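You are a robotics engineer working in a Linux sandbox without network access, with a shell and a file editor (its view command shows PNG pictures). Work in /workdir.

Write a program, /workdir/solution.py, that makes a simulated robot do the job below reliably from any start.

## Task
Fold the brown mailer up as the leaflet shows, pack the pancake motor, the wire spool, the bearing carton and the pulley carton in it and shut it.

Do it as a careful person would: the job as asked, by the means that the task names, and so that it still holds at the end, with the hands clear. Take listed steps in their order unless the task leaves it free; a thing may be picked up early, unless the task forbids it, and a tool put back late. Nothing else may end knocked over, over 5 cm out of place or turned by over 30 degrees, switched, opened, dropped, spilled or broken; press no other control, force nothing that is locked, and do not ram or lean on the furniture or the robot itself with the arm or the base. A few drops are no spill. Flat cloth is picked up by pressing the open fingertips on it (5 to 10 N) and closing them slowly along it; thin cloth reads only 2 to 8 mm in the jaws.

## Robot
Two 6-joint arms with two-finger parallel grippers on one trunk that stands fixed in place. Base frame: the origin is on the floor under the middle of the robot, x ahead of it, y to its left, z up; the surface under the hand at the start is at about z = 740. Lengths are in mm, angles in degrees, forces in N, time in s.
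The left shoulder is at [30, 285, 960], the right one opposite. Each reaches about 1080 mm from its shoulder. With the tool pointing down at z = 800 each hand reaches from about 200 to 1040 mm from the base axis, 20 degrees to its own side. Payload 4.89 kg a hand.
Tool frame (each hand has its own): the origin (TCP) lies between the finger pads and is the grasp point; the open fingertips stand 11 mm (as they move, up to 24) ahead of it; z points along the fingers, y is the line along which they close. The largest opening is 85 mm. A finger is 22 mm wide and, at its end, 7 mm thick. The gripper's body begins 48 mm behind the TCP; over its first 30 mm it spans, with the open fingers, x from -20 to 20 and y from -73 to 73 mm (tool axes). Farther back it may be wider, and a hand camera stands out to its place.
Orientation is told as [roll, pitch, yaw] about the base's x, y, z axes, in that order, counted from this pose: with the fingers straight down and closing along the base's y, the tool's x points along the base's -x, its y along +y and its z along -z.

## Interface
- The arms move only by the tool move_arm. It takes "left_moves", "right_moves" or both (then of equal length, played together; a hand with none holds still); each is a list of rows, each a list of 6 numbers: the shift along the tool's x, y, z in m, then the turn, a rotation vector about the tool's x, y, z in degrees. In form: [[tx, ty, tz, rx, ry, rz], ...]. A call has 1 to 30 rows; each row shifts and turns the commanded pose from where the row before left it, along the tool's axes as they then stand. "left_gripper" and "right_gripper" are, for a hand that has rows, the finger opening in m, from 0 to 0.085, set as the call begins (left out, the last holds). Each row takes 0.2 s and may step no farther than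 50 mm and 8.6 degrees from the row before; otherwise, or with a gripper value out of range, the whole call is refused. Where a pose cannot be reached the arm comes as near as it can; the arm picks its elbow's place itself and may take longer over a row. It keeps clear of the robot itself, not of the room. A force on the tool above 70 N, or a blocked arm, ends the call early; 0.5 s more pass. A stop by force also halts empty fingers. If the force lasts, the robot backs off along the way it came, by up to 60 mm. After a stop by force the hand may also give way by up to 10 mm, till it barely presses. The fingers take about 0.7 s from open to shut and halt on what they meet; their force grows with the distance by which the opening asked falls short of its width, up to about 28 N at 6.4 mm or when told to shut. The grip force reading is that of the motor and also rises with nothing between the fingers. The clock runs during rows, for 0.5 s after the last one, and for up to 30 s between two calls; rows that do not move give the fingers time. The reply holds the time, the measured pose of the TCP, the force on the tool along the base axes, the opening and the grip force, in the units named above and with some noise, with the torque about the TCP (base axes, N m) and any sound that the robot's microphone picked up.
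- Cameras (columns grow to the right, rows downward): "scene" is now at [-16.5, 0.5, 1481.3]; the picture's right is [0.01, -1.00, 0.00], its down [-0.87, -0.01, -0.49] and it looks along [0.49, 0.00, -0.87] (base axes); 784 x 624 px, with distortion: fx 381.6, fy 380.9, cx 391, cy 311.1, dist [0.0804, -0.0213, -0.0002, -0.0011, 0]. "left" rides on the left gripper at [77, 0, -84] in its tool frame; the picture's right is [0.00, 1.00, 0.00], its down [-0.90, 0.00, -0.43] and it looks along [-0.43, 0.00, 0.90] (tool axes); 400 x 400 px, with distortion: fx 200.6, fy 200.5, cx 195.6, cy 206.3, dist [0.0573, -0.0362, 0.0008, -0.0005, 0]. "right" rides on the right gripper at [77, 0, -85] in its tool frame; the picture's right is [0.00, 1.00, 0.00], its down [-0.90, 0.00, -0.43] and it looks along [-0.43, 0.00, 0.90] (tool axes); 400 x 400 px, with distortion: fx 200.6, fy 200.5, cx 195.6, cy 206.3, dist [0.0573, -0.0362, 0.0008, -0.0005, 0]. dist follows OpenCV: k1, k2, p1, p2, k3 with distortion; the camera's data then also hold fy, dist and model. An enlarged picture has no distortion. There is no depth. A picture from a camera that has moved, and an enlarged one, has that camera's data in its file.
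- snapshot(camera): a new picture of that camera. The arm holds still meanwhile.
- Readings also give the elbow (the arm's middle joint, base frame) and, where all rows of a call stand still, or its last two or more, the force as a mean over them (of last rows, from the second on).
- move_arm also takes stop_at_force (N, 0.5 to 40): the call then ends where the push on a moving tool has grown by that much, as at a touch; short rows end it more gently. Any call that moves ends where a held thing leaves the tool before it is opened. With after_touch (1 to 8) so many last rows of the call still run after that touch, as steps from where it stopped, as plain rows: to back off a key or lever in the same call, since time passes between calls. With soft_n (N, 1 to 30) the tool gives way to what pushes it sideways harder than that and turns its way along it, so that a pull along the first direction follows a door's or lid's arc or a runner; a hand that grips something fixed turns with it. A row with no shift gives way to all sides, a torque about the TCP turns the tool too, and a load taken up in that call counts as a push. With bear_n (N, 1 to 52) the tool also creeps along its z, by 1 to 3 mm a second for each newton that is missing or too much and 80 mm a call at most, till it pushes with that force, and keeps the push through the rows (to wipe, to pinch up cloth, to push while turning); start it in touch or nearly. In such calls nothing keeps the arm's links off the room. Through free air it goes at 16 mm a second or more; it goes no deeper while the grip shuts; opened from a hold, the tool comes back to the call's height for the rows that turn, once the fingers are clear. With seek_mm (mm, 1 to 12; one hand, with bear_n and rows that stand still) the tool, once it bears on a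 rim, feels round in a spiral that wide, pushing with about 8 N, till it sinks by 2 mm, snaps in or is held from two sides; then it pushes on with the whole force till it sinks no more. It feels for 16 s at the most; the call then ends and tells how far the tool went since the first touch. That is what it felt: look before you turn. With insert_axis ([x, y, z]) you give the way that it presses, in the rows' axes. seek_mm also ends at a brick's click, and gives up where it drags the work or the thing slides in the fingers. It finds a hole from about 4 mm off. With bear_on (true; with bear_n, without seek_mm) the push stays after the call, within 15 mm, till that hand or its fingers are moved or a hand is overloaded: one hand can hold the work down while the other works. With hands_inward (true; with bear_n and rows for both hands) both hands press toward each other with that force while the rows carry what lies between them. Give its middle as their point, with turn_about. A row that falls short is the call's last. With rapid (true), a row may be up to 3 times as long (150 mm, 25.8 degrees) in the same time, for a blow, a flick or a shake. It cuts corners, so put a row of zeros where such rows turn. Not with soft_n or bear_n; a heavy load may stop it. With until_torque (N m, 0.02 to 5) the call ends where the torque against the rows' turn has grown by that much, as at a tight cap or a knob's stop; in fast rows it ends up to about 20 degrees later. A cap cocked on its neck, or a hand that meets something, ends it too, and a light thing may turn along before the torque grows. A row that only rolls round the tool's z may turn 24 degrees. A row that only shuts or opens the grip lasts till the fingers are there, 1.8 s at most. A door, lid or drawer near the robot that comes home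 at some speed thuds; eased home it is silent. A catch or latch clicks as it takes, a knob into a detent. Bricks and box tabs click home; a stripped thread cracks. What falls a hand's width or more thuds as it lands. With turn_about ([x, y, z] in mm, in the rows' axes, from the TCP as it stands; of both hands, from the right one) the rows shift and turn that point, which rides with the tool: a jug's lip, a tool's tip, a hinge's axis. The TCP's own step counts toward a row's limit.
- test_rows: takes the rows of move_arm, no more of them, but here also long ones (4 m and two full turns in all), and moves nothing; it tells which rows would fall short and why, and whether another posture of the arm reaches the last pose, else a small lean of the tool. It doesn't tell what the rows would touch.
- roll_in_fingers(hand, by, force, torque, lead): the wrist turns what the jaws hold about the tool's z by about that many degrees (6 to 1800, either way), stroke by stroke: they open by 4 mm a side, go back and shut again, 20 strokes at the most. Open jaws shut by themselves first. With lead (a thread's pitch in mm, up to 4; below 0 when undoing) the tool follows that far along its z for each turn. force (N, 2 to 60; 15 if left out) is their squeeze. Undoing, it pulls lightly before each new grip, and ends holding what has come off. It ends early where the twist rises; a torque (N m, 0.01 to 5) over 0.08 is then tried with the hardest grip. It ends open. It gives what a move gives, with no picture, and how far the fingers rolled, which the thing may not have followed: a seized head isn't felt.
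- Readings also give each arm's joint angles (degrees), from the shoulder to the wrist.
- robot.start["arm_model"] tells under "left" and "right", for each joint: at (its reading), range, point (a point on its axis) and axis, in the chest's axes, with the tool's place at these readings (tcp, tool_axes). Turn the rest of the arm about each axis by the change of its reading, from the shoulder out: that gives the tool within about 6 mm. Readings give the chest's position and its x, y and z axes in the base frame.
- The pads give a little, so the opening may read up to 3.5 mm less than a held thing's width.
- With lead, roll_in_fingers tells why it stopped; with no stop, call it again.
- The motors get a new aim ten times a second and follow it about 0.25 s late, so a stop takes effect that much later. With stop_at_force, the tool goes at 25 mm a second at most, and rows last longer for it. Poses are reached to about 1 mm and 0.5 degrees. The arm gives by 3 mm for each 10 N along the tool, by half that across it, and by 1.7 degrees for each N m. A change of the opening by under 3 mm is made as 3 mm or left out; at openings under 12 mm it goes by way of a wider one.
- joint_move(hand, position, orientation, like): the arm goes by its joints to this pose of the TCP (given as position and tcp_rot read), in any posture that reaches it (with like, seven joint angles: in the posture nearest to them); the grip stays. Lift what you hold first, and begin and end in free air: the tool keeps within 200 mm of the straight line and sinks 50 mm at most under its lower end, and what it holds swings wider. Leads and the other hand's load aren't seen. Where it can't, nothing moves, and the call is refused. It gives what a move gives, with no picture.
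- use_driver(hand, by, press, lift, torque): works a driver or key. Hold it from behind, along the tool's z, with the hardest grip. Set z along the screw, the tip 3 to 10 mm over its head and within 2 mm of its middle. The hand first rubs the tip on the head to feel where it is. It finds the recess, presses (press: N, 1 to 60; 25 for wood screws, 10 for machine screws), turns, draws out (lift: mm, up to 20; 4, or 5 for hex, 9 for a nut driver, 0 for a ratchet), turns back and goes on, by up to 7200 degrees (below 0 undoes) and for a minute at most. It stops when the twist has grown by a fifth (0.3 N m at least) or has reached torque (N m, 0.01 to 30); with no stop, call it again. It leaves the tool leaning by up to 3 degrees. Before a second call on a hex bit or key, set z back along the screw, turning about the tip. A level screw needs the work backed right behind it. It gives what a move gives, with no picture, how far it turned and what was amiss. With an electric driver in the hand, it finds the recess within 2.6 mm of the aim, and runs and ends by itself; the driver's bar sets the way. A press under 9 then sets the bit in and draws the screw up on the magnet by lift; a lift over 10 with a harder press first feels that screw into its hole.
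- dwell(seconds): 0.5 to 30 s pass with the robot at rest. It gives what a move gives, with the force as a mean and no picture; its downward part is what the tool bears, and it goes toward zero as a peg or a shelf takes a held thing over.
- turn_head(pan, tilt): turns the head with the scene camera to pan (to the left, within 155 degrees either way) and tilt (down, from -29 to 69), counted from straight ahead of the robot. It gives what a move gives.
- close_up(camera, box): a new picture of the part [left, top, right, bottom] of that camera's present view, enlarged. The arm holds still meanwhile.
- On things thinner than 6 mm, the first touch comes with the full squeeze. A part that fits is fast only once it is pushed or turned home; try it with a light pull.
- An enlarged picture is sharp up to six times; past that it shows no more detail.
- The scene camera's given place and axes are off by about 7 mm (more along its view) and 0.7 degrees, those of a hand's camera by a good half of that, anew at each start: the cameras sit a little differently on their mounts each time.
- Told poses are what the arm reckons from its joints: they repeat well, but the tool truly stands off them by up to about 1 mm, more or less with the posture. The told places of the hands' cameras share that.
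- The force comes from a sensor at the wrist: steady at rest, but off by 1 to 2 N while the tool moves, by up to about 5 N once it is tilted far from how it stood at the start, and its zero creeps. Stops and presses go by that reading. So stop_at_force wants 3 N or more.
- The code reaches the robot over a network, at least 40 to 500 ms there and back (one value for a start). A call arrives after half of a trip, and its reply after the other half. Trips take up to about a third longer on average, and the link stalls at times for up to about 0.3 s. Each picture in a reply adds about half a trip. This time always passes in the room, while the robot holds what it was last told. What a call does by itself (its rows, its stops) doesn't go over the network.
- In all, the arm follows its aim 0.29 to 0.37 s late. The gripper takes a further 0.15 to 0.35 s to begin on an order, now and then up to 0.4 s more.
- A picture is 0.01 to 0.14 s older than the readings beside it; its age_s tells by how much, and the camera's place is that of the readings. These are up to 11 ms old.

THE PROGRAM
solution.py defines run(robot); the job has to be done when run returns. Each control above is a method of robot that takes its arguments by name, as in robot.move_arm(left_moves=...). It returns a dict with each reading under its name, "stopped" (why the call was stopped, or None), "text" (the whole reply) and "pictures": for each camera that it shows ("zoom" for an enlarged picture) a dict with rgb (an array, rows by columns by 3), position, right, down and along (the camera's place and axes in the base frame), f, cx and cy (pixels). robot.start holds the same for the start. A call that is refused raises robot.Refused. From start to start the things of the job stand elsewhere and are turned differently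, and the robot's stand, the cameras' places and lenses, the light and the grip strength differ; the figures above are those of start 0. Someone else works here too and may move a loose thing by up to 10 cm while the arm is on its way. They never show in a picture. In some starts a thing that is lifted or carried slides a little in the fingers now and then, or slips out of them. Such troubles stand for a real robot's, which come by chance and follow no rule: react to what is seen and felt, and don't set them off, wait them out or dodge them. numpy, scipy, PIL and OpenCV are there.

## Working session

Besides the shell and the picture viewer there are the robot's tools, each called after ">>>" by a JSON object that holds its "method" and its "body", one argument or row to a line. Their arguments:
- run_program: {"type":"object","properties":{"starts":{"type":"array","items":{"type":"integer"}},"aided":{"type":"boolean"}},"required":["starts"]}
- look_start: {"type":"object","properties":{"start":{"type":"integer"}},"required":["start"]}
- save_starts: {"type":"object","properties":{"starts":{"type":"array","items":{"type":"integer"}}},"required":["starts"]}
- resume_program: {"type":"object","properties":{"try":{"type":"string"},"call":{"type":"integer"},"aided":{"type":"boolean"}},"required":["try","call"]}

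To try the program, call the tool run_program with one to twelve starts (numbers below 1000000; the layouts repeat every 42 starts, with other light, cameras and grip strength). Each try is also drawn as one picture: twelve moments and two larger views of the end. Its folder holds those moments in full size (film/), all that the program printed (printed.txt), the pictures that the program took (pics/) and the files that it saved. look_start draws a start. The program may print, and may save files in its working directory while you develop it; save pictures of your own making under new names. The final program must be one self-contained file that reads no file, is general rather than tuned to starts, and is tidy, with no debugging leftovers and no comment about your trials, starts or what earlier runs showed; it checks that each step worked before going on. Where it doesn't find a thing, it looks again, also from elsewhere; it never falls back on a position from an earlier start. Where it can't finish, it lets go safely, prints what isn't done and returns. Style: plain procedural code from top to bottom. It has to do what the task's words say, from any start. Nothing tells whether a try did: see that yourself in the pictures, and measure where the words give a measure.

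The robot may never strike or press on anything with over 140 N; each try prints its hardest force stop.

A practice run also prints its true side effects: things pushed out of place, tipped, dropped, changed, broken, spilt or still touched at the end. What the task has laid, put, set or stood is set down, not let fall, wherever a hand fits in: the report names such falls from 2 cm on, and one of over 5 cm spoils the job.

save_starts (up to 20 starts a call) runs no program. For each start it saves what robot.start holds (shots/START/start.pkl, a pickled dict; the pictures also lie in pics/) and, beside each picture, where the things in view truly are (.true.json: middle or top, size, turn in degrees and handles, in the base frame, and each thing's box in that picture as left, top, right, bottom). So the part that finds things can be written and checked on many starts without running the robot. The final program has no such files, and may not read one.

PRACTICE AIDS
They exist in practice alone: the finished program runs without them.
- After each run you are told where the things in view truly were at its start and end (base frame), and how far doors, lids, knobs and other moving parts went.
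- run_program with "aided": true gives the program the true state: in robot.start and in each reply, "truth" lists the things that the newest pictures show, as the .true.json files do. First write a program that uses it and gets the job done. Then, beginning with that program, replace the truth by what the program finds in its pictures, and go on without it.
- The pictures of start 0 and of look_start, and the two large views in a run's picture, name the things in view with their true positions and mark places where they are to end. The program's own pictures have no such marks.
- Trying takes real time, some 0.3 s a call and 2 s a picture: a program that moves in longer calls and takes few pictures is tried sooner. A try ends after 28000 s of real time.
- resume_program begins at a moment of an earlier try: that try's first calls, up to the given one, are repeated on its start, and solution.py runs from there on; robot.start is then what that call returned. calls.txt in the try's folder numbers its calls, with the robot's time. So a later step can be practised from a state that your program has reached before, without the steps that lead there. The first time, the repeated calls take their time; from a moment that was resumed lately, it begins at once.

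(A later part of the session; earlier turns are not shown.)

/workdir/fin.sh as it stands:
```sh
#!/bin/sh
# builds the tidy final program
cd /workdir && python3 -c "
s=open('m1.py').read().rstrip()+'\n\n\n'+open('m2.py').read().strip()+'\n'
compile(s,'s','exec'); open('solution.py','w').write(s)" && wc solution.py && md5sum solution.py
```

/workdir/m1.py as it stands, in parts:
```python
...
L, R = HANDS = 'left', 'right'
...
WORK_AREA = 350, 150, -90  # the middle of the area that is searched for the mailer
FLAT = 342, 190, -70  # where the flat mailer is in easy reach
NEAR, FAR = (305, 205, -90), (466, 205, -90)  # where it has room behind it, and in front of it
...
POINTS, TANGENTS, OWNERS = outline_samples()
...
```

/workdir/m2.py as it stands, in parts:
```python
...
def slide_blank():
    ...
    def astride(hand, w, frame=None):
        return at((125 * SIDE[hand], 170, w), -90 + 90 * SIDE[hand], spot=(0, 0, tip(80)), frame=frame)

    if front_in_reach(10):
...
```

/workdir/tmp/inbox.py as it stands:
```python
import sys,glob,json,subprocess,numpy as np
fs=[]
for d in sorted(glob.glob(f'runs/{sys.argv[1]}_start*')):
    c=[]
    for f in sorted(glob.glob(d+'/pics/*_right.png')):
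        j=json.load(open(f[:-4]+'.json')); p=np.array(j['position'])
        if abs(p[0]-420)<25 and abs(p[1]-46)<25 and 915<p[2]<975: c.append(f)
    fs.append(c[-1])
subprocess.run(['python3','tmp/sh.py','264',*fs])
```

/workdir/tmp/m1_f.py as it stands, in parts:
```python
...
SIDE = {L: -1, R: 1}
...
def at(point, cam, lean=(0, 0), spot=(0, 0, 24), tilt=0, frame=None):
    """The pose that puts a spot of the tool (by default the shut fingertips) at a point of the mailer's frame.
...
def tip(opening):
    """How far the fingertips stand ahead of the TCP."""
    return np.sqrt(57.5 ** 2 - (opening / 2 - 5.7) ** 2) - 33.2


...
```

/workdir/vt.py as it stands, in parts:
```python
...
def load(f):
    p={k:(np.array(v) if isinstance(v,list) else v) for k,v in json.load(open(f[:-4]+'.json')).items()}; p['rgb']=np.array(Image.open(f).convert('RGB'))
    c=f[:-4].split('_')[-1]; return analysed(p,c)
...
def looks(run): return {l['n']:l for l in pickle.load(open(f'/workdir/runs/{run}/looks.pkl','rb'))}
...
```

View /workdir/tmp/s.png

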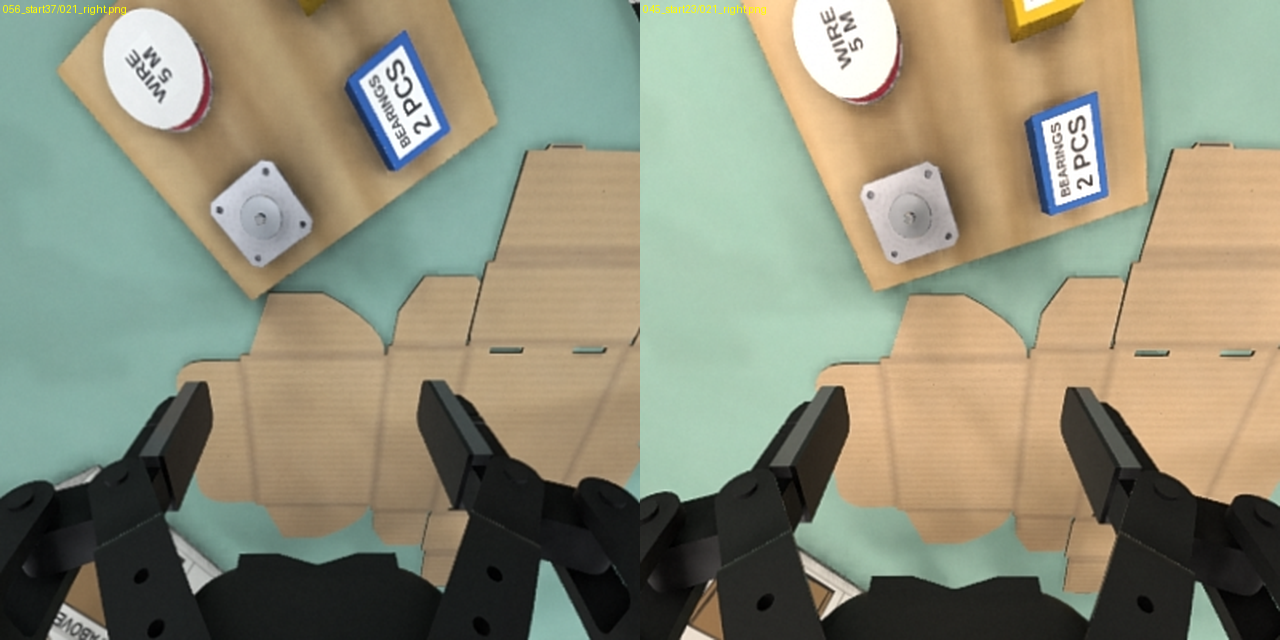

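```bash
cd /workdir && python3 - <<'E'
s=open('m2.py').read()
old="""        return at((125 * SIDE[hand], 170, w), -90 + 90 * SIDE[hand], spot=(0, 0, tip(80)), frame=frame)
"""
new="""        u, v, cam = (118.5, 182.5, 20) if hand == R else (-125, 170, -180)  # turned so, the right keeps off the board
        return at((u, v, w), cam, spot=(0, 0, tip(80)), frame=frame)
"""
assert old in s
open('m2.py','w').write(s.replace(old,new))
E
cat tmp/until.py; cat dev.py | head -80; cat mk.py
```

```text
UNTIL='ws'

# ---- dev layer
import pickle, traceback
np.set_printoptions(suppress=True, precision=1, linewidth=200)
SHORT={'front wall':'front','back wall':'back','tuck flap':'tuck'}
def tname(n):
    n=n.replace('brown mailer ',''); n=SHORT.get(n,n)
    return n.replace('lid wing','wing').replace('outer wall','outer').replace('wall top','top').replace('inner wall','inner')
def ab(n): return ''.join(w[0] for w in n.split()).upper() if ' ' in n else n
PACKS=('ws','bc','pm','pc')
class Spy:
    def __init__(s,r): s.r=r; s.start=r.start; s.Refused=r.Refused; s.truth=[]; s.log=open('moves.txt','w'); s.pics=[]
    def __getattr__(s,name):
        def f(**k):
            r=getattr(s.r,name)(**k); s.truth=r.get('truth') or s.truth
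            if 'left_position' in r:
                S['reply']=r; t=f"{r['time_s']:.1f} {S.get('step')} {name[:4]}"
                for h in HANDS:
                    p=measured(h,0); t+=f" |{h[0]}{local(p[:3]+attitude(p)[:,2]*tip(r[h+'_opening']))} F{force(h)} o{gap(h):.1f}"
                ex=[l[:150] for l in r['text'].split('\n') if l.startswith(('stopped','heard')) or 'reach' in l]
                print(t,' '.join(f"{ab(tname(x['name']))}={x['now']:.0f}" for x in s.truth if abs(x.get('now',0))>1.5),' '.join(f"{ab(x['name'])}{local(vec(*x['centre']))}y{x['yaw']:.0f}t{x['tilt']:.0f}" for x in s.truth if x['name'] in ITEMS and S.get('step') in PACKS),ex or '',file=s.log,flush=True)
                if ex: LOG('  !!',r['time_s'],ex)
            else: s.pics.append(r['text'][-120:])
            return r
        return f
OUT=open('log.txt','w')
def LOG(*a): print(*a,file=OUT,flush=True)
LOOKS=[]
_match=match
def match(view,doubts):
    prior=dict(S['box']); q,box=_match(view,doubts); T={tname(t['name']):t for t in S['robot'].truth}; m=T.get('brown mailer')
    s=f"  look#{len(S['robot'].pics)} q{q:.2f} d{vec(*[box[k]-prior[k] for k in ('x','y','yaw')])}"
    if m: s+=f" err{vec(box['x'],box['y'],box['yaw'])-(*m['centre'][:2],m['yaw'])}"
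    for n in PANELS:
        if S['spread'].get(n) or n in (doubts or ()): s+=f" {ab(n)}={box[n]:.0f}"+(f"/{T[n]['now']:.0f}" if n in T else '')
    LOG(s); LOOKS.append(dict(n=len(S['robot'].pics),step=S.get('step'),prior=prior,spread=dict(S['spread']),doubts=doubts,fix=dict(S['fix']),truth=T,box=dict(box),q=q)); pickle.dump(LOOKS,open('looks.pkl','wb'))
    return q,box
_spot=spot_items
def spot_items(view):
    f=_spot(view); T={t['name']:t for t in S['robot'].truth}; s=f"  spot#{len(S['robot'].pics)}"
    for n,(fr,size,floor) in f.items():
        if S['step'][:2].upper()!=ab(n): continue
        s+=f" {vec(*size)}f{floor}"
        if n in T: s+=f"e{vec(fr[0]-T[n]['centre'][0],fr[1]-T[n]['centre'][1],0 if n=='wire spool' else wrapped(fr[2]-T[n]['yaw'],0,90))}"
        else: s+=f"?{vec(*fr)}"
    LOG(s); return f
def mark(name):
    pickle.dump((S['reply']['time_s'],{k:v for k,v in S.items() if k not in ('robot','reply')}),open(f'mark_{name}.pkl','wb'))
SHORTS=dict(zip([s[0] for s in STEPS],globals().get('NAMES') or 'find slide front near back far earsL earsR sideR rollR sideL rollL mid pm ws bc pc wingL wingR tuck lid shut'.split()))
SEEN={}
class Until(Exception): pass
_attempt=attempt
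def attempt(what,action,*a):
    n=SHORTS.get(what) or what.split()[0]
    if S.get('step')==globals().get('UNTIL','') and n in SHORTS.values() and n!=S['step']: raise Until
    SEEN[n]=SEEN.get(n,0)+1; S['step']=n; mark(n+(str(SEEN[n]) if SEEN[n]>1 else '')); LOG('==',n,round(S['reply']['time_s']))
    def f(*a):
        try: action(*a)
        except RuntimeError as e:
            LOG('  FAIL',e,[f'{t.name}:{t.lineno}' for t in traceback.extract_tb(e.__traceback__)][1:-1]); picture('scene'); raise
    r=_attempt(what,f,*a)
    if n=='find': LOG('  fix',S['fix'][L],S['fix'][R])
    return r
_run,_begin=run,begin
def begin(robot):
    _begin(robot)
    if RESUME: S.update(pickle.loads(RESUME[1])[1]); S['step']=None
def run(robot):
    if RESUME: STEPS[:]=[('',lambda:0)]*(RESUME[0]!='find')+STEPS[list(SHORTS.values()).index(RESUME[0].rstrip('23')):]; SHORTS['']='resume'
    try: _run(Spy(robot))
    except Until: picture('scene')
#!/usr/bin/env python3
"""mk.py file.py [run mark] : builds solution.py; with run+mark prints the resume call"""
import sys,glob,pickle,re
src=''.join(open('/workdir/'+f).read()+'\n' for f in sys.argv[1].split(','))
res='RESUME = None\n'
if len(sys.argv)>2:
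    d=glob.glob(f'/workdir/runs/'+(sys.argv[2] if '_' in sys.argv[2] else f'{int(sys.argv[2]):03d}_*'))[0]
    b=open(f'{d}/mark_{sys.argv[3]}.pkl','rb').read();t=pickle.loads(b)[0]
    L=[l.split() for l in open(d+'/calls.txt') if l[0].isdigit()]
    c=min((l for l in L if l[3] in ('move_arm','dwell')),key=lambda l:abs(float(l[1])-t))
    print('resume',d.split('/')[-1],'call',c[0],'t',t,c[1])
    res=f'RESUME = ({sys.argv[3]!r}, {b!r})\n'
open('/workdir/solution.py','w').write(res+src)
```

```bash
cd /workdir && echo "UNTIL='slide'" > tmp/until.py && ./mk.py m1.py,m2.py,dev.py,tmp/until.py && echo ok
```

```text
ok
```

>>> {"method": "run_program", "body": {
  "starts": [37,23,11,5],
  "aided": true
}}

```text
start 37: the program ran to its end; ended at 48 s after 23 calls; force stops 0; side effects: none; picture: runs/059_start37/film.png
truly, at the start (base frame, mm): brown mailer middle [338.0, 129.0, 741.0], turned -125.0 degrees; pancake motor middle [395.0, -135.0, 764.0], turned -90.0 degrees; brown mailer inside top [341.0, 126.0, 743.0], turned -125.0 degrees; wire spool middle [395.0, -211.0, 758.0], turned -90.0 degrees; bearing carton middle [311.0, -135.0, 758.0], turned -90.0 degrees; pulley carton middle [311.0, -211.0, 759.0], turned -90.0 degrees; mailer leaflet middle [764.0, 144.0, 873.0], turned -96.0 degrees; brown mailer left lid wing middle [537.0, 115.0, 741.0], turned to 0.0 degrees (shut 90.0, open 0.0); brown mailer left back ear middle [473.0, 174.0, 741.0], turned to 0.0 degrees (shut 90.0, open 0.0); brown mailer lid middle [477.0, 31.0, 741.0], turned to -0.0 degrees (shut 90.0, open 0.0); brown mailer back wall middle [408.0, 79.0, 741.0], turned to -0.0 degrees (shut 90.0, open 0.0); brown mailer tuck flap middle [542.0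, -15.0, 741.0], turned to -0.0 degrees (shut 90.0, open 0.0); brown mailer left outer wall middle [409.0, 229.0, 741.0], turned to -0.0 degrees (shut 90.0, open 0.0); brown mailer left wall top middle [427.0, 255.0, 741.0], turned to 0.0 degrees (shut 90.0, open 0.0); brown mailer left inner wall middle [446.0, 281.0, 741.0], turned to 0.0 degrees (shut 90.0, open 0.0); brown mailer right lid wing middle [418.0, -54.0, 741.0], turned to 0.0 degrees (shut 90.0, open 0.0)
truly, at the end (base frame, mm): brown mailer middle [342.0, 192.0, 742.0], turned -72.0 degrees; pancake motor middle [395.0, -135.0, 764.0], turned -90.0 degrees; brown mailer inside top [346.0, 193.0, 743.0], turned -72.0 degrees; wire spool middle [395.0, -211.0, 758.0], turned -90.0 degrees; bearing carton middle [311.0, -135.0, 758.0], turned -90.0 degrees; pulley carton middle [311.0, -211.0, 759.0], turned -90.0 degrees; brown mailer right lid wing middle [536.0, 147.0, 742.0], turned to 0.0 degrees (shut 90.0, open 0.0); brown mailer left lid wing middle [472.0, 343.0, 742.0], turned to 0.0 degrees (shut 90.0, open 0.0); brown mailer left back ear middle [386.0, 327.0, 742.0], turned to 0.0 degrees (shut 90.0, open 0.0); brown mailer right back ear middle [458.0, 109.0, 742.0], turned to 0.1 degrees (shut 90.0, open 0.0); brown mailer lid middle [503.0, 245.0, 742.0], turned to 0.0 degrees (shut 90.0, open 0.0); brown mailer tuck flap middle [579.0, 270.0, 742.0], turned to 0.0 degrees (shut 90.0, open 0.0); brown mailer back wall middle [423.0, 219.0, 741.0], turned to 0.0 degrees (shut 90.0, open 0.0); brown mailer left outer wall middle [304.0, 308.0, 742.0], turned to 0.0 degrees (shut 90.0, open 0.0); mailer leaflet middle [764.0, 144.0, 873.0], turned -96.0 degrees; brown mailer left wall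 top middle [294.0, 339.0, 742.0], turned to 0.0 degrees (shut 90.0, open 0.0)
truly, parts that move: brown mailer left lid wing turns from 90 (shut) to 0 (open) degrees: 0 at the start, 0 to 0 on the way, 0 at the end; brown mailer left back ear turns from 90 (shut) to 0 (open) degrees: 0 at the start, 0 to 0 on the way, 0 at the end; brown mailer lid turns from 90 (shut) to 0 (open) degrees: -0 at the start, -0 to -0 on the way, 0 at the end; brown mailer back wall turns from 90 (shut) to 0 (open) degrees: -0 at the start, -0 to -0 on the way, 0 at the end; brown mailer tuck flap turns from 90 (shut) to 0 (open) degrees: -0 at the start, -0 to -0 on the way, 0 at the end; brown mailer left outer wall turns from 90 (shut) to 0 (open) degrees: -0 at the start, -0 to -0 on the way, 0 at the end; brown mailer left wall top turns from 90 (shut) to 0 (open) degrees: 0 at the start, 0 to 0 on the way, 0 at the end; brown mailer left inner wall turns from 90 (shut) to 0 (open) degrees: 0 at the start, 0 to 0 on the way, 0 at the end

start 23: the program ran to its end; ended at 41 s after 23 calls; force stops 0; side effects: none; picture: runs/059_start23/film.png
truly, at the start (base frame, mm): brown mailer middle [343.0, 76.0, 741.0], turned -120.0 degrees; pancake motor middle [418.0, -179.0, 764.0], turned -102.0 degrees; brown mailer inside top [347.0, 74.0, 743.0], turned -120.0 degrees; wire spool middle [402.0, -254.0, 758.0], turned -102.0 degrees; bearing carton middle [336.0, -162.0, 758.0], turned -102.0 degrees; pulley carton middle [320.0, -236.0, 759.0], turned -102.0 degrees; brown mailer left lid wing middle [542.0, 80.0, 741.0], turned to 0.0 degrees (shut 90.0, open 0.0); brown mailer lid middle [490.0, -9.0, 741.0], turned to -0.0 degrees (shut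 90.0, open 0.0); brown mailer tuck flap middle [559.0, -49.0, 741.0], turned to -0.0 degrees (shut 90.0, open 0.0); brown mailer left back ear middle [473.0, 133.0, 741.0], turned to 0.0 degrees (shut 90.0, open 0.0); mailer leaflet middle [775.0, 180.0, 873.0], turned -84.0 degrees; brown mailer back wall middle [417.0, 33.0, 741.0], turned to -0.0 degrees (shut 90.0, open 0.0); brown mailer right lid wing middle [439.0, -99.0, 741.0], turned to 0.0 degrees (shut 90.0, open 0.0); brown mailer left outer wall middle [404.0, 182.0, 741.0], turned to -0.0 degrees (shut 90.0, open 0.0); brown mailer left wall top middle [421.0, 210.0, 741.0], turned to 0.0 degrees (shut 90.0, open 0.0); brown mailer left inner wall middle [437.0, 238.0, 741.0], turned to 0.0 degrees (shut 90.0, open 0.0)
truly, at the end (base frame, mm): brown mailer middle [343.0, 192.0, 741.0], turned -72.0 degrees; pancake motor middle [418.0, -179.0, 764.0], turned -102.0 degrees; brown mailer inside top [346.0, 193.0, 743.0], turned -72.0 degrees; wire spool middle [402.0, -254.0, 758.0], turned -102.0 degrees; bearing carton middle [336.0, -162.0, 758.0], turned -102.0 degrees; pulley carton middle [320.0, -236.0, 759.0], turned -102.0 degrees; brown mailer right lid wing middle [537.0, 147.0, 742.0], turned to 0.0 degrees (shut 90.0, open 0.0); brown mailer left lid wing middle [473.0, 343.0, 742.0], turned to 0.0 degrees (shut 90.0, open 0.0); brown mailer left back ear middle [387.0, 327.0, 742.0], turned to 0.0 degrees (shut 90.0, open 0.0); brown mailer right back ear middle [458.0, 109.0, 742.0], turned to 0.1 degrees (shut 90.0, open 0.0); brown mailer lid middle [504.0, 245.0, 742.0], turned to -0.0 degrees (shut 90.0, open 0.0); brown mailer tuck flap middle [580.0, 270.0, 742.0], turned to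 0.0 degrees (shut 90.0, open 0.0); brown mailer back wall middle [424.0, 219.0, 742.0], turned to 0.0 degrees (shut 90.0, open 0.0); brown mailer left outer wall middle [305.0, 309.0, 742.0], turned to 0.0 degrees (shut 90.0, open 0.0); brown mailer left wall top middle [295.0, 339.0, 742.0], turned to 0.0 degrees (shut 90.0, open 0.0); brown mailer left inner wall middle [285.0, 370.0, 742.0], turned to 0.0 degrees (shut 90.0, open 0.0)
truly, parts that move: brown mailer left lid wing turns from 90 (shut) to 0 (open) degrees: 0 at the start, 0 to 0 on the way, 0 at the end; brown mailer lid turns from 90 (shut) to 0 (open) degrees: -0 at the start, -0 to -0 on the way, -0 at the end; brown mailer tuck flap turns from 90 (shut) to 0 (open) degrees: -0 at the start, -0 to -0 on the way, 0 at the end; brown mailer left back ear turns from 90 (shut) to 0 (open) degrees: 0 at the start, 0 to 0 on the way, 0 at the end; brown mailer back wall turns from 90 (shut) to 0 (open) degrees: -0 at the start, -0 to -0 on the way, 0 at the end; brown mailer right lid wing turns from 90 (shut) to 0 (open) degrees: 0 at the start, 0 to 0 on the way, 0 at the end; brown mailer left outer wall turns from 90 (shut) to 0 (open) degrees: -0 at the start, -0 to -0 on the way, 0 at the end; brown mailer left wall top turns from 90 (shut) to 0 (open) degrees: 0 at the start, 0 to 0 on the way, 0 at the end

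start 11: the program ran to its end; ended at 38 s after 24 calls; force stops 0; side effects: none; picture: runs/059_start11/film.png
truly, at the start (base frame, mm): brown mailer middle [300.0, 125.0, 741.0], turned -75.0 degrees; pancake motor middle [387.0, -126.0, 764.0], turned -72.0 degrees; brown mailer inside top [304.0, 126.0, 743.0], turned -75.0 degrees; wire spool middle [410.0, -199.0, 758.0], turned -72.0 degrees; bearing carton middle [307.0, -152.0, 758.0], turned -72.0 degrees; pulley carton middle [330.0, -224.0, 759.0], turned -72.0 degrees; brown mailer tuck flap middle [540.0, 191.0, 741.0], turned to -0.0 degrees (shut 90.0, open 0.0); brown mailer lid middle [463.0, 170.0, 741.0], turned to -0.0 degrees (shut 90.0, open 0.0); brown mailer right lid wing middle [491.0, 70.0, 741.0], turned to 0.0 degrees (shut 90.0, open 0.0); mailer leaflet middle [787.0, 162.0, 873.0], turned -91.0 degrees; brown mailer back wall middle [382.0, 148.0, 741.0], turned to -0.0 degrees (shut 90.0, open 0.0); brown mailer left lid wing middle [437.0, 269.0, 741.0], turned to 0.0 degrees (shut 90.0, open 0.0); brown mailer right back ear middle [411.0, 36.0, 741.0], turned to 0.0 degrees (shut 90.0, open 0.0); spares board middle [359.0, -175.0, 744.0], turned -72.0 degrees; brown mailer left back ear middle [351.0, 258.0, 741.0], turned to 0.0 degrees (shut 90.0, open 0.0); brown mailer right outer wall middle [332.0, 7.0, 741.0], turned to -0.0 degrees (shut 90.0, open 0.0)
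truly, at the end (base frame, mm): brown mailer middle [343.0, 175.0, 742.0], turned -66.0 degrees; pancake motor middle [387.0, -126.0, 764.0], turned -72.0 degrees; brown mailer inside top [347.0, 177.0, 743.0], turned -66.0 degrees; wire spool middle [410.0, -199.0, 758.0], turned -72.0 degrees; bearing carton middle [307.0, -152.0, 758.0], turned -72.0 degrees; pulley carton middle [330.0, -224.0, 759.0], turned -72.0 degrees; brown mailer right lid wing middle [541.0, 148.0, 742.0], turned to -0.0 degrees (shut 90.0, open 0.0); brown mailer left lid wing middle [458.0, 338.0, 742.0], turned to 0.0 degrees (shut 90.0, open 0.0); brown mailer right back ear middle [466.0, 103.0, 742.0], turned to 0.0 degrees (shut 90.0, open 0.0); brown mailer left back ear middle [375.0, 314.0, 742.0], turned to 0.0 degrees (shut 90.0, open 0.0); brown mailer lid middle [499.0, 243.0, 742.0], turned to -0.0 degrees (shut 90.0, open 0.0); brown mailer tuck flap middle [572.0, 275.0, 742.0], turned to 0.0 degrees (shut 90.0, open 0.0); brown mailer back wall middle [422.0, 209.0, 742.0], turned to 0.0 degrees (shut 90.0, open 0.0); brown mailer right outer wall middle [392.0, 63.0, 742.0], turned to 0.0 degrees (shut 90.0, open 0.0); brown mailer left outer wall middle [294.0, 288.0, 742.0], turned to 0.0 degrees (shut 90.0, open 0.0); brown mailer left wall top middle [281.0, 317.0, 742.0], turned to 0.0 degrees (shut 90.0, open 0.0)
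truly, parts that move: brown mailer tuck flap turns from 90 (shut) to 0 (open) degrees: -0 at the start, -0 to -0 on the way, 0 at the end; brown mailer lid turns from 90 (shut) to 0 (open) degrees: -0 at the start, -0 to -0 on the way, -0 at the end; brown mailer right lid wing turns from 90 (shut) to 0 (open) degrees: 0 at the start, 0 to 0 on the way, -0 at the end; brown mailer back wall turns from 90 (shut) to 0 (open) degrees: -0 at the start, -0 to -0 on the way, 0 at the end; brown mailer left lid wing turns from 90 (shut) to 0 (open) degrees: 0 at the start, 0 to 0 on the way, 0 at the end; brown mailer right back ear turns from 90 (shut) to 0 (open) degrees: 0 at the start, 0 to 0 on the way, 0 at the end; brown mailer left back ear turns from 90 (shut) to 0 (open) degrees: 0 at the start, 0 to 0 on the way, 0 at the end; brown mailer right outer wall turns from 90 (shut) to 0 (open) degrees: -0 at the start, -0 to -0 on the way, 0 at the end

start 5: the program ran to its end; ended at 38 s after 24 calls; force stops 0; side effects: none; picture: runs/059_start5/film.png
truly, at the start (base frame, mm): brown mailer middle [308.0, 211.0, 741.0], turned -94.0 degrees; pancake motor middle [451.0, -177.0, 764.0], turned -109.0 degrees; brown mailer inside top [312.0, 211.0, 743.0], turned -94.0 degrees; wire spool middle [426.0, -249.0, 758.0], turned -109.0 degrees; bearing carton middle [371.0, -149.0, 758.0], turned -109.0 degrees; pulley carton middle [346.0, -221.0, 759.0], turned -109.0 degrees; spares board middle [399.0, -199.0, 744.0], turned -109.0 degrees; mailer leaflet middle [742.0, 199.0, 873.0], turned -79.0 degrees; brown mailer tuck flap middle [557.0, 193.0, 741.0], turned to -0.0 degrees (shut 90.0, open 0.0); brown mailer right lid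 wing middle [470.0, 96.0, 741.0], turned to 0.0 degrees (shut 90.0, open 0.0); brown mailer lid middle [477.0, 199.0, 741.0], turned to -0.0 degrees (shut 90.0, open 0.0); brown mailer back wall middle [393.0, 205.0, 741.0], turned to -0.0 degrees (shut 90.0, open 0.0); brown mailer right back ear middle [384.0, 91.0, 741.0], turned to 0.0 degrees (shut 90.0, open 0.0); brown mailer left lid wing middle [485.0, 302.0, 741.0], turned to 0.0 degrees (shut 90.0, open 0.0); brown mailer left back ear middle [400.0, 320.0, 741.0], turned to 0.0 degrees (shut 90.0, open 0.0); brown mailer right inner wall middle [295.0, 25.0, 741.0], turned to 0.0 degrees (shut 90.0, open 0.0)
truly, at the end (base frame, mm): brown mailer middle [331.0, 201.0, 742.0], turned -74.0 degrees; pancake motor middle [451.0, -177.0, 764.0], turned -109.0 degrees; brown mailer inside top [335.0, 202.0, 743.0], turned -74.0 degrees; wire spool middle [426.0, -249.0, 758.0], turned -109.0 degrees; bearing carton middle [371.0, -149.0, 758.0], turned -109.0 degrees; pulley carton middle [346.0, -221.0, 759.0], turned -109.0 degrees; brown mailer left lid wing middle [465.0, 348.0, 742.0], turned to 0.0 degrees (shut 90.0, open 0.0); brown mailer right lid wing middle [523.0, 150.0, 742.0], turned to 0.0 degrees (shut 90.0, open 0.0); brown mailer left back ear middle [379.0, 335.0, 742.0], turned to 0.0 degrees (shut 90.0, open 0.0); brown mailer right back ear middle [444.0, 115.0, 742.0], turned to 0.0 degrees (shut 90.0, open 0.0); brown mailer lid middle [493.0, 249.0, 742.0], turned to -0.0 degrees (shut 90.0, open 0.0); brown mailer tuck flap middle [570.0, 271.0, 742.0], turned to 0.0 degrees (shut 90.0, open 0.0); brown mailer back wall middle [413.0, 225.0, 742.0], turned to 0.0 degrees (shut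 90.0, open 0.0); mailer leaflet middle [742.0, 199.0, 873.0], turned -79.0 degrees; brown mailer left outer wall middle [296.0, 319.0, 742.0], turned to 0.0 degrees (shut 90.0, open 0.0); brown mailer left wall top middle [287.0, 350.0, 742.0], turned to 0.0 degrees (shut 90.0, open 0.0)
truly, parts that move: brown mailer tuck flap turns from 90 (shut) to 0 (open) degrees: -0 at the start, -0 to -0 on the way, 0 at the end; brown mailer right lid wing turns from 90 (shut) to 0 (open) degrees: 0 at the start, 0 to 0 on the way, 0 at the end; brown mailer lid turns from 90 (shut) to 0 (open) degrees: -0 at the start, -0 to -0 on the way, -0 at the end; brown mailer back wall turns from 90 (shut) to 0 (open) degrees: -0 at the start, -0 to -0 on the way, 0 at the end; brown mailer right back ear turns from 90 (shut) to 0 (open) degrees: 0 at the start, 0 to 0 on the way, 0 at the end; brown mailer left lid wing turns from 90 (shut) to 0 (open) degrees: 0 at the start, 0 to 0 on the way, 0 at the end; brown mailer left back ear turns from 90 (shut) to 0 (open) degrees: 0 at the start, 0 to 0 on the way, 0 at the end; brown mailer right inner wall turns from 90 (shut) to 0 (open) degrees: 0 at the start, 0 to 0 on the way, 0 at the end
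```

```bash
cd /workdir && python3 - <<'E'
import glob,pickle,numpy as np,os
for f in sorted(glob.glob('runs/0[3-5]*/looks.pkl')):
    L=pickle.load(open(f,'rb'))
    s=[l for l in L if l['step']=='slide']
    if len(s)>=2:
        a,b=s[0]['box'],s[-1]['box']
        yaw=np.radians(b['yaw'])
        print(f.split('/')[1],[round(a[k]) for k in('x','y','yaw')],[round(b[k]) for k in('x','y','yaw')],'front x',round(b['x']+50*np.cos(yaw)+134*np.sin(yaw)))
E
grep slide runs/059_start5/moves.txt | cut -c1-200;  grep slide runs/059_start11/moves.txt | cut -c1-200; grep slide runs/059_start37/moves.txt | cut -c1-200
```

```text
036_start14 [335, 190, -72] [344, 171, -69] front x 236
036_start19 [335, 190, -72] [334, 198, -76] front x 216
036_start5 [308, 212, -94] [325, 204, -79] front x 204
037_start14 [335, 190, -72] [329, 166, -68] front x 224
037_start19 [335, 190, -72] [355, 218, -85] front x 226
038_start14 [335, 190, -72] [340, 193, -74] front x 225
038_start19 [335, 190, -72] [341, 193, -75] front x 225
038_start2 [335, 190, -72] [330, 204, -76] front x 211
039_start14 [342, 190, -70] [344, 191, -72] front x 233
039_start2 [342, 190, -70] [334, 201, -73] front x 220
040_start5 [308, 212, -94] [334, 201, -74] front x 218
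040_start9 [307, 135, -102] [344, 190, -72] front x 232
042_start5 [308, 212, -94] [335, 201, -73] front x 221
042_start9 [308, 135, -102] [346, 192, -72] front x 234
043_start10 [321, 206, -77] [333, 203, -75] front x 216
043_start11 [300, 126, -75] [344, 173, -66] front x 241
043_start13 [297, 190, -86] [337, 196, -73] front x 224
043_start15 [335, 154, -78] [344, 176, -68] front x 239
043_start6 [307, 207, -87] [336, 199, -73] front x 222
044_start16 [320, 133, -84] [346, 179, -69] front x 239
044_start18 [299, 180, -90] [338, 195, -73] front x 226
059_start11 [300, 125, -75] [344, 175, -66] front x 241
059_start23 [343, 76, -120] [343, 192, -72] front x 231
059_start37 [337, 129, -125] [342, 192, -72] front x 230
059_start5 [308, 212, -94] [331, 202, -74] front x 216
26.9 slide move |l[-124.7  169.1  109.1] F[-0.2  0.2  0.6] o80.3 |r[119.3 182.5 110.2] F[0.4 0.2 0.5] o80.3   
28.8 slide move |l[-124.9  169.9    7.2] F[-0.   0.4  0.5] o80.3 |r[118.4 182.3   7.3] F[-0.1  0.5  0. ] o80.3   
30.1 slide move |l[-124.9  169.7    0.1] F[0.1 0.1 5.5] o80.9 |r[118.2 182.9  -0.2] F[0.  1.3 2.8] o80.3   
35.0 slide move |l[-162.6  139.3   -0.2] F[4.6 1.9 8.9] o77.2 |r[ 53.3 250.6  -0.4] F[ 2.6 -0.1  4.3] o80.9   
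36.1 slide move |l[-125.3  169.9   72.2] F[ 0.   0.1 -0.4] o80.0 |r[118.6 182.5  72.1] F[0.1 0.4 0.5] o80.0   ['stopped in row 3 (left hand): the held thing left the tool; the commanded pose is now th
37.1 slide move |l[-125.3  169.6  108.4] F[ 0.1 -0.4 -0.1] o80.0 |r[118.8 182.3 108. ] F[ 0.2 -0.4  0.3] o80.3   
27.7 slide move |l[-124.5  169.3  110.4] F[-0.1 -0.4  0.4] o80.4 |r[119.3 182.9 110.2] F[ 0.3 -0.1  0. ] o80.4   
29.5 slide move |l[-124.7  168.8    8.3] F[-0.4  0.   0.4] o80.4 |r[118.9 182.4   7.3] F[-0.2 -0.   0.3] o80.4   
30.9 slide move |l[-124.6  169.2    0.1] F[-0.4  0.1  0.8] o80.4 |r[119.  182.4   0.1] F[ 0.5 -0.5  3.5] o80.4   
35.0 slide move |l[-188.5  216.8    0.1] F[ 2.1 -1.1 10.9] o77.6 |r[ 52.  248.8   0.2] F[1.2 0.3 5.4] o81.2   
36.2 slide move |l[-124.5  169.6   71.8] F[-0.1 -0.1 -0.5] o80.0 |r[118.5 182.8  72.7] F[ 0.2  0.  -0.4] o80.4   ['stopped in row 3 (left hand): the held thing left the tool; the commanded pose is now
37.1 slide move |l[-125.   169.7  107.3] F[-0.4 -0.1 -0.7] o80.0 |r[118.9 182.9 107.6] F[-0.1  0.1 -0.2] o80.4   
33.6 slide move |l[-125.6  170.3  111.3] F[0.6 0.5 0.7] o80.2 |r[119.2 182.7 109.5] F[-0.3 -0.2 -0.3] o80.2   
36.9 slide move |l[-124.6  170.1    8.3] F[ 0.4 -0.8  1. ] o80.2 |r[119.  182.6   6.9] F[0.2 0.6 0.4] o80.2   
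38.4 slide move |l[-124.6  170.    -0.2] F[-0.1 -0.6  2.1] o80.2 |r[119.1 182.8  -0.4] F[0.8 0.2 4.4] o80.2   
44.5 slide move |l[-263.2  -35.8   -0.2] F[0.6 4.8 6.1] o80.9 |r[-133.8  172.    -0.4] F[5.5 2.8 8.9] o78.9   
46.6 slide move |l[-124.4  169.4  108.3] F[ 0.2 -0.4 -0.2] o79.9 |r[119.3 182.7 107.6] F[ 0.1  0.7 -0.1] o80.2   
```

```bash
cd /workdir && cat > tmp/near2.py <<'E'
import json, numpy as np, cv2, sys
sys.path.insert(0,'.')
import m1
def rz(a):
    c,s=np.cos(np.radians(a)),np.sin(np.radians(a)); return np.array([[c,-s],[s,c]])
P=m1.POINTS[:,:2]
for n in range(42):
    T={t['name']:t for t in json.load(open(f'shots/{n}/pics/000_scene.true.json'))['things']}
    m=T['brown mailer']; c=np.array(m['centre'][:2]); R=rz(m['yaw'])
    fx,fy=c+R@[50,-134]
    if fx>222 and fy<188: continue
    l=T['mailer leaflet']; lc=np.array(l['centre'][:2]); LR=rz(l['yaw']); h=np.array(l['size'][:2])/2
    def d(fr):
        q=np.abs(((P@rz(fr[2]).T+fr[:2])-lc)@LR)-h
        return np.linalg.norm(np.maximum(q,0),axis=1).min().round()
    print(n,d((*c,m['yaw'])),d((342,190,-70)),d((347,190,-70)))
E
python3 tmp/near2.py
```

```text
1 32.0 49.0 44.0
2 76.0 64.0 59.0
5 47.0 17.0 12.0
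6 103.0 77.0 72.0
8 60.0 73.0 68.0
9 74.0 35.0 30.0
10 42.0 21.0 16.0
11 110.0 72.0 67.0
13 106.0 80.0 75.0
14 66.0 44.0 39.0
15 44.0 36.0 31.0
16 90.0 76.0 71.0
18 101.0 56.0 51.0
19 11.0 42.0 37.0
20 59.0 23.0 18.0
22 74.0 57.0 52.0
23 85.0 53.0 48.0
28 71.0 69.0 64.0
29 99.0 64.0 59.0
35 83.0 49.0 44.0
37 56.0 55.0 50.0
39 70.0 56.0 51.0
41 45.0 40.0 35.0
```

```bash
cd /workdir && sed -i 's/^FLAT = 342, 190, -70/FLAT = 347, 190, -70/' m1.py && ./fin.sh && python3 mock.py 5 | tail -5; diff solution.py tmp/final_v3.py; cp solution.py tmp/final_v4.py; md5sum solution.py; python3 tmp/inbox.py 056
```

```text
 1147  7382 52189 solution.py
6800a48627297d9e5e9600df1b4cf059  solution.py
   MOCK None 1063 {'left finger~tuck': -14}
   MOCK None 1065 {'left body~tuck': -6}
   MOCK None 1067 {'left finger~lid': -11, 'left finger~tuck': -5}
The mailer is folded, packed and shut.
total time 607 calls 274
21c21
< FLAT = 347, 190, -70  # where the flat mailer is in easy reach
---
> FLAT = 342, 190, -70  # where the flat mailer is in easy reach
553,554c553
<         u, v, cam = (118.5, 182.5, 20) if hand == R else (-125, 170, -180)  # turned so, the right keeps off the board
<         return at((u, v, w), cam, spot=(0, 0, tip(80)), frame=frame)
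---
>         return at((125 * SIDE[hand], 170, w), -90 + 90 * SIDE[hand], spot=(0, 0, tip(80)), frame=frame)
6800a48627297d9e5e9600df1b4cf059  solution.py
```

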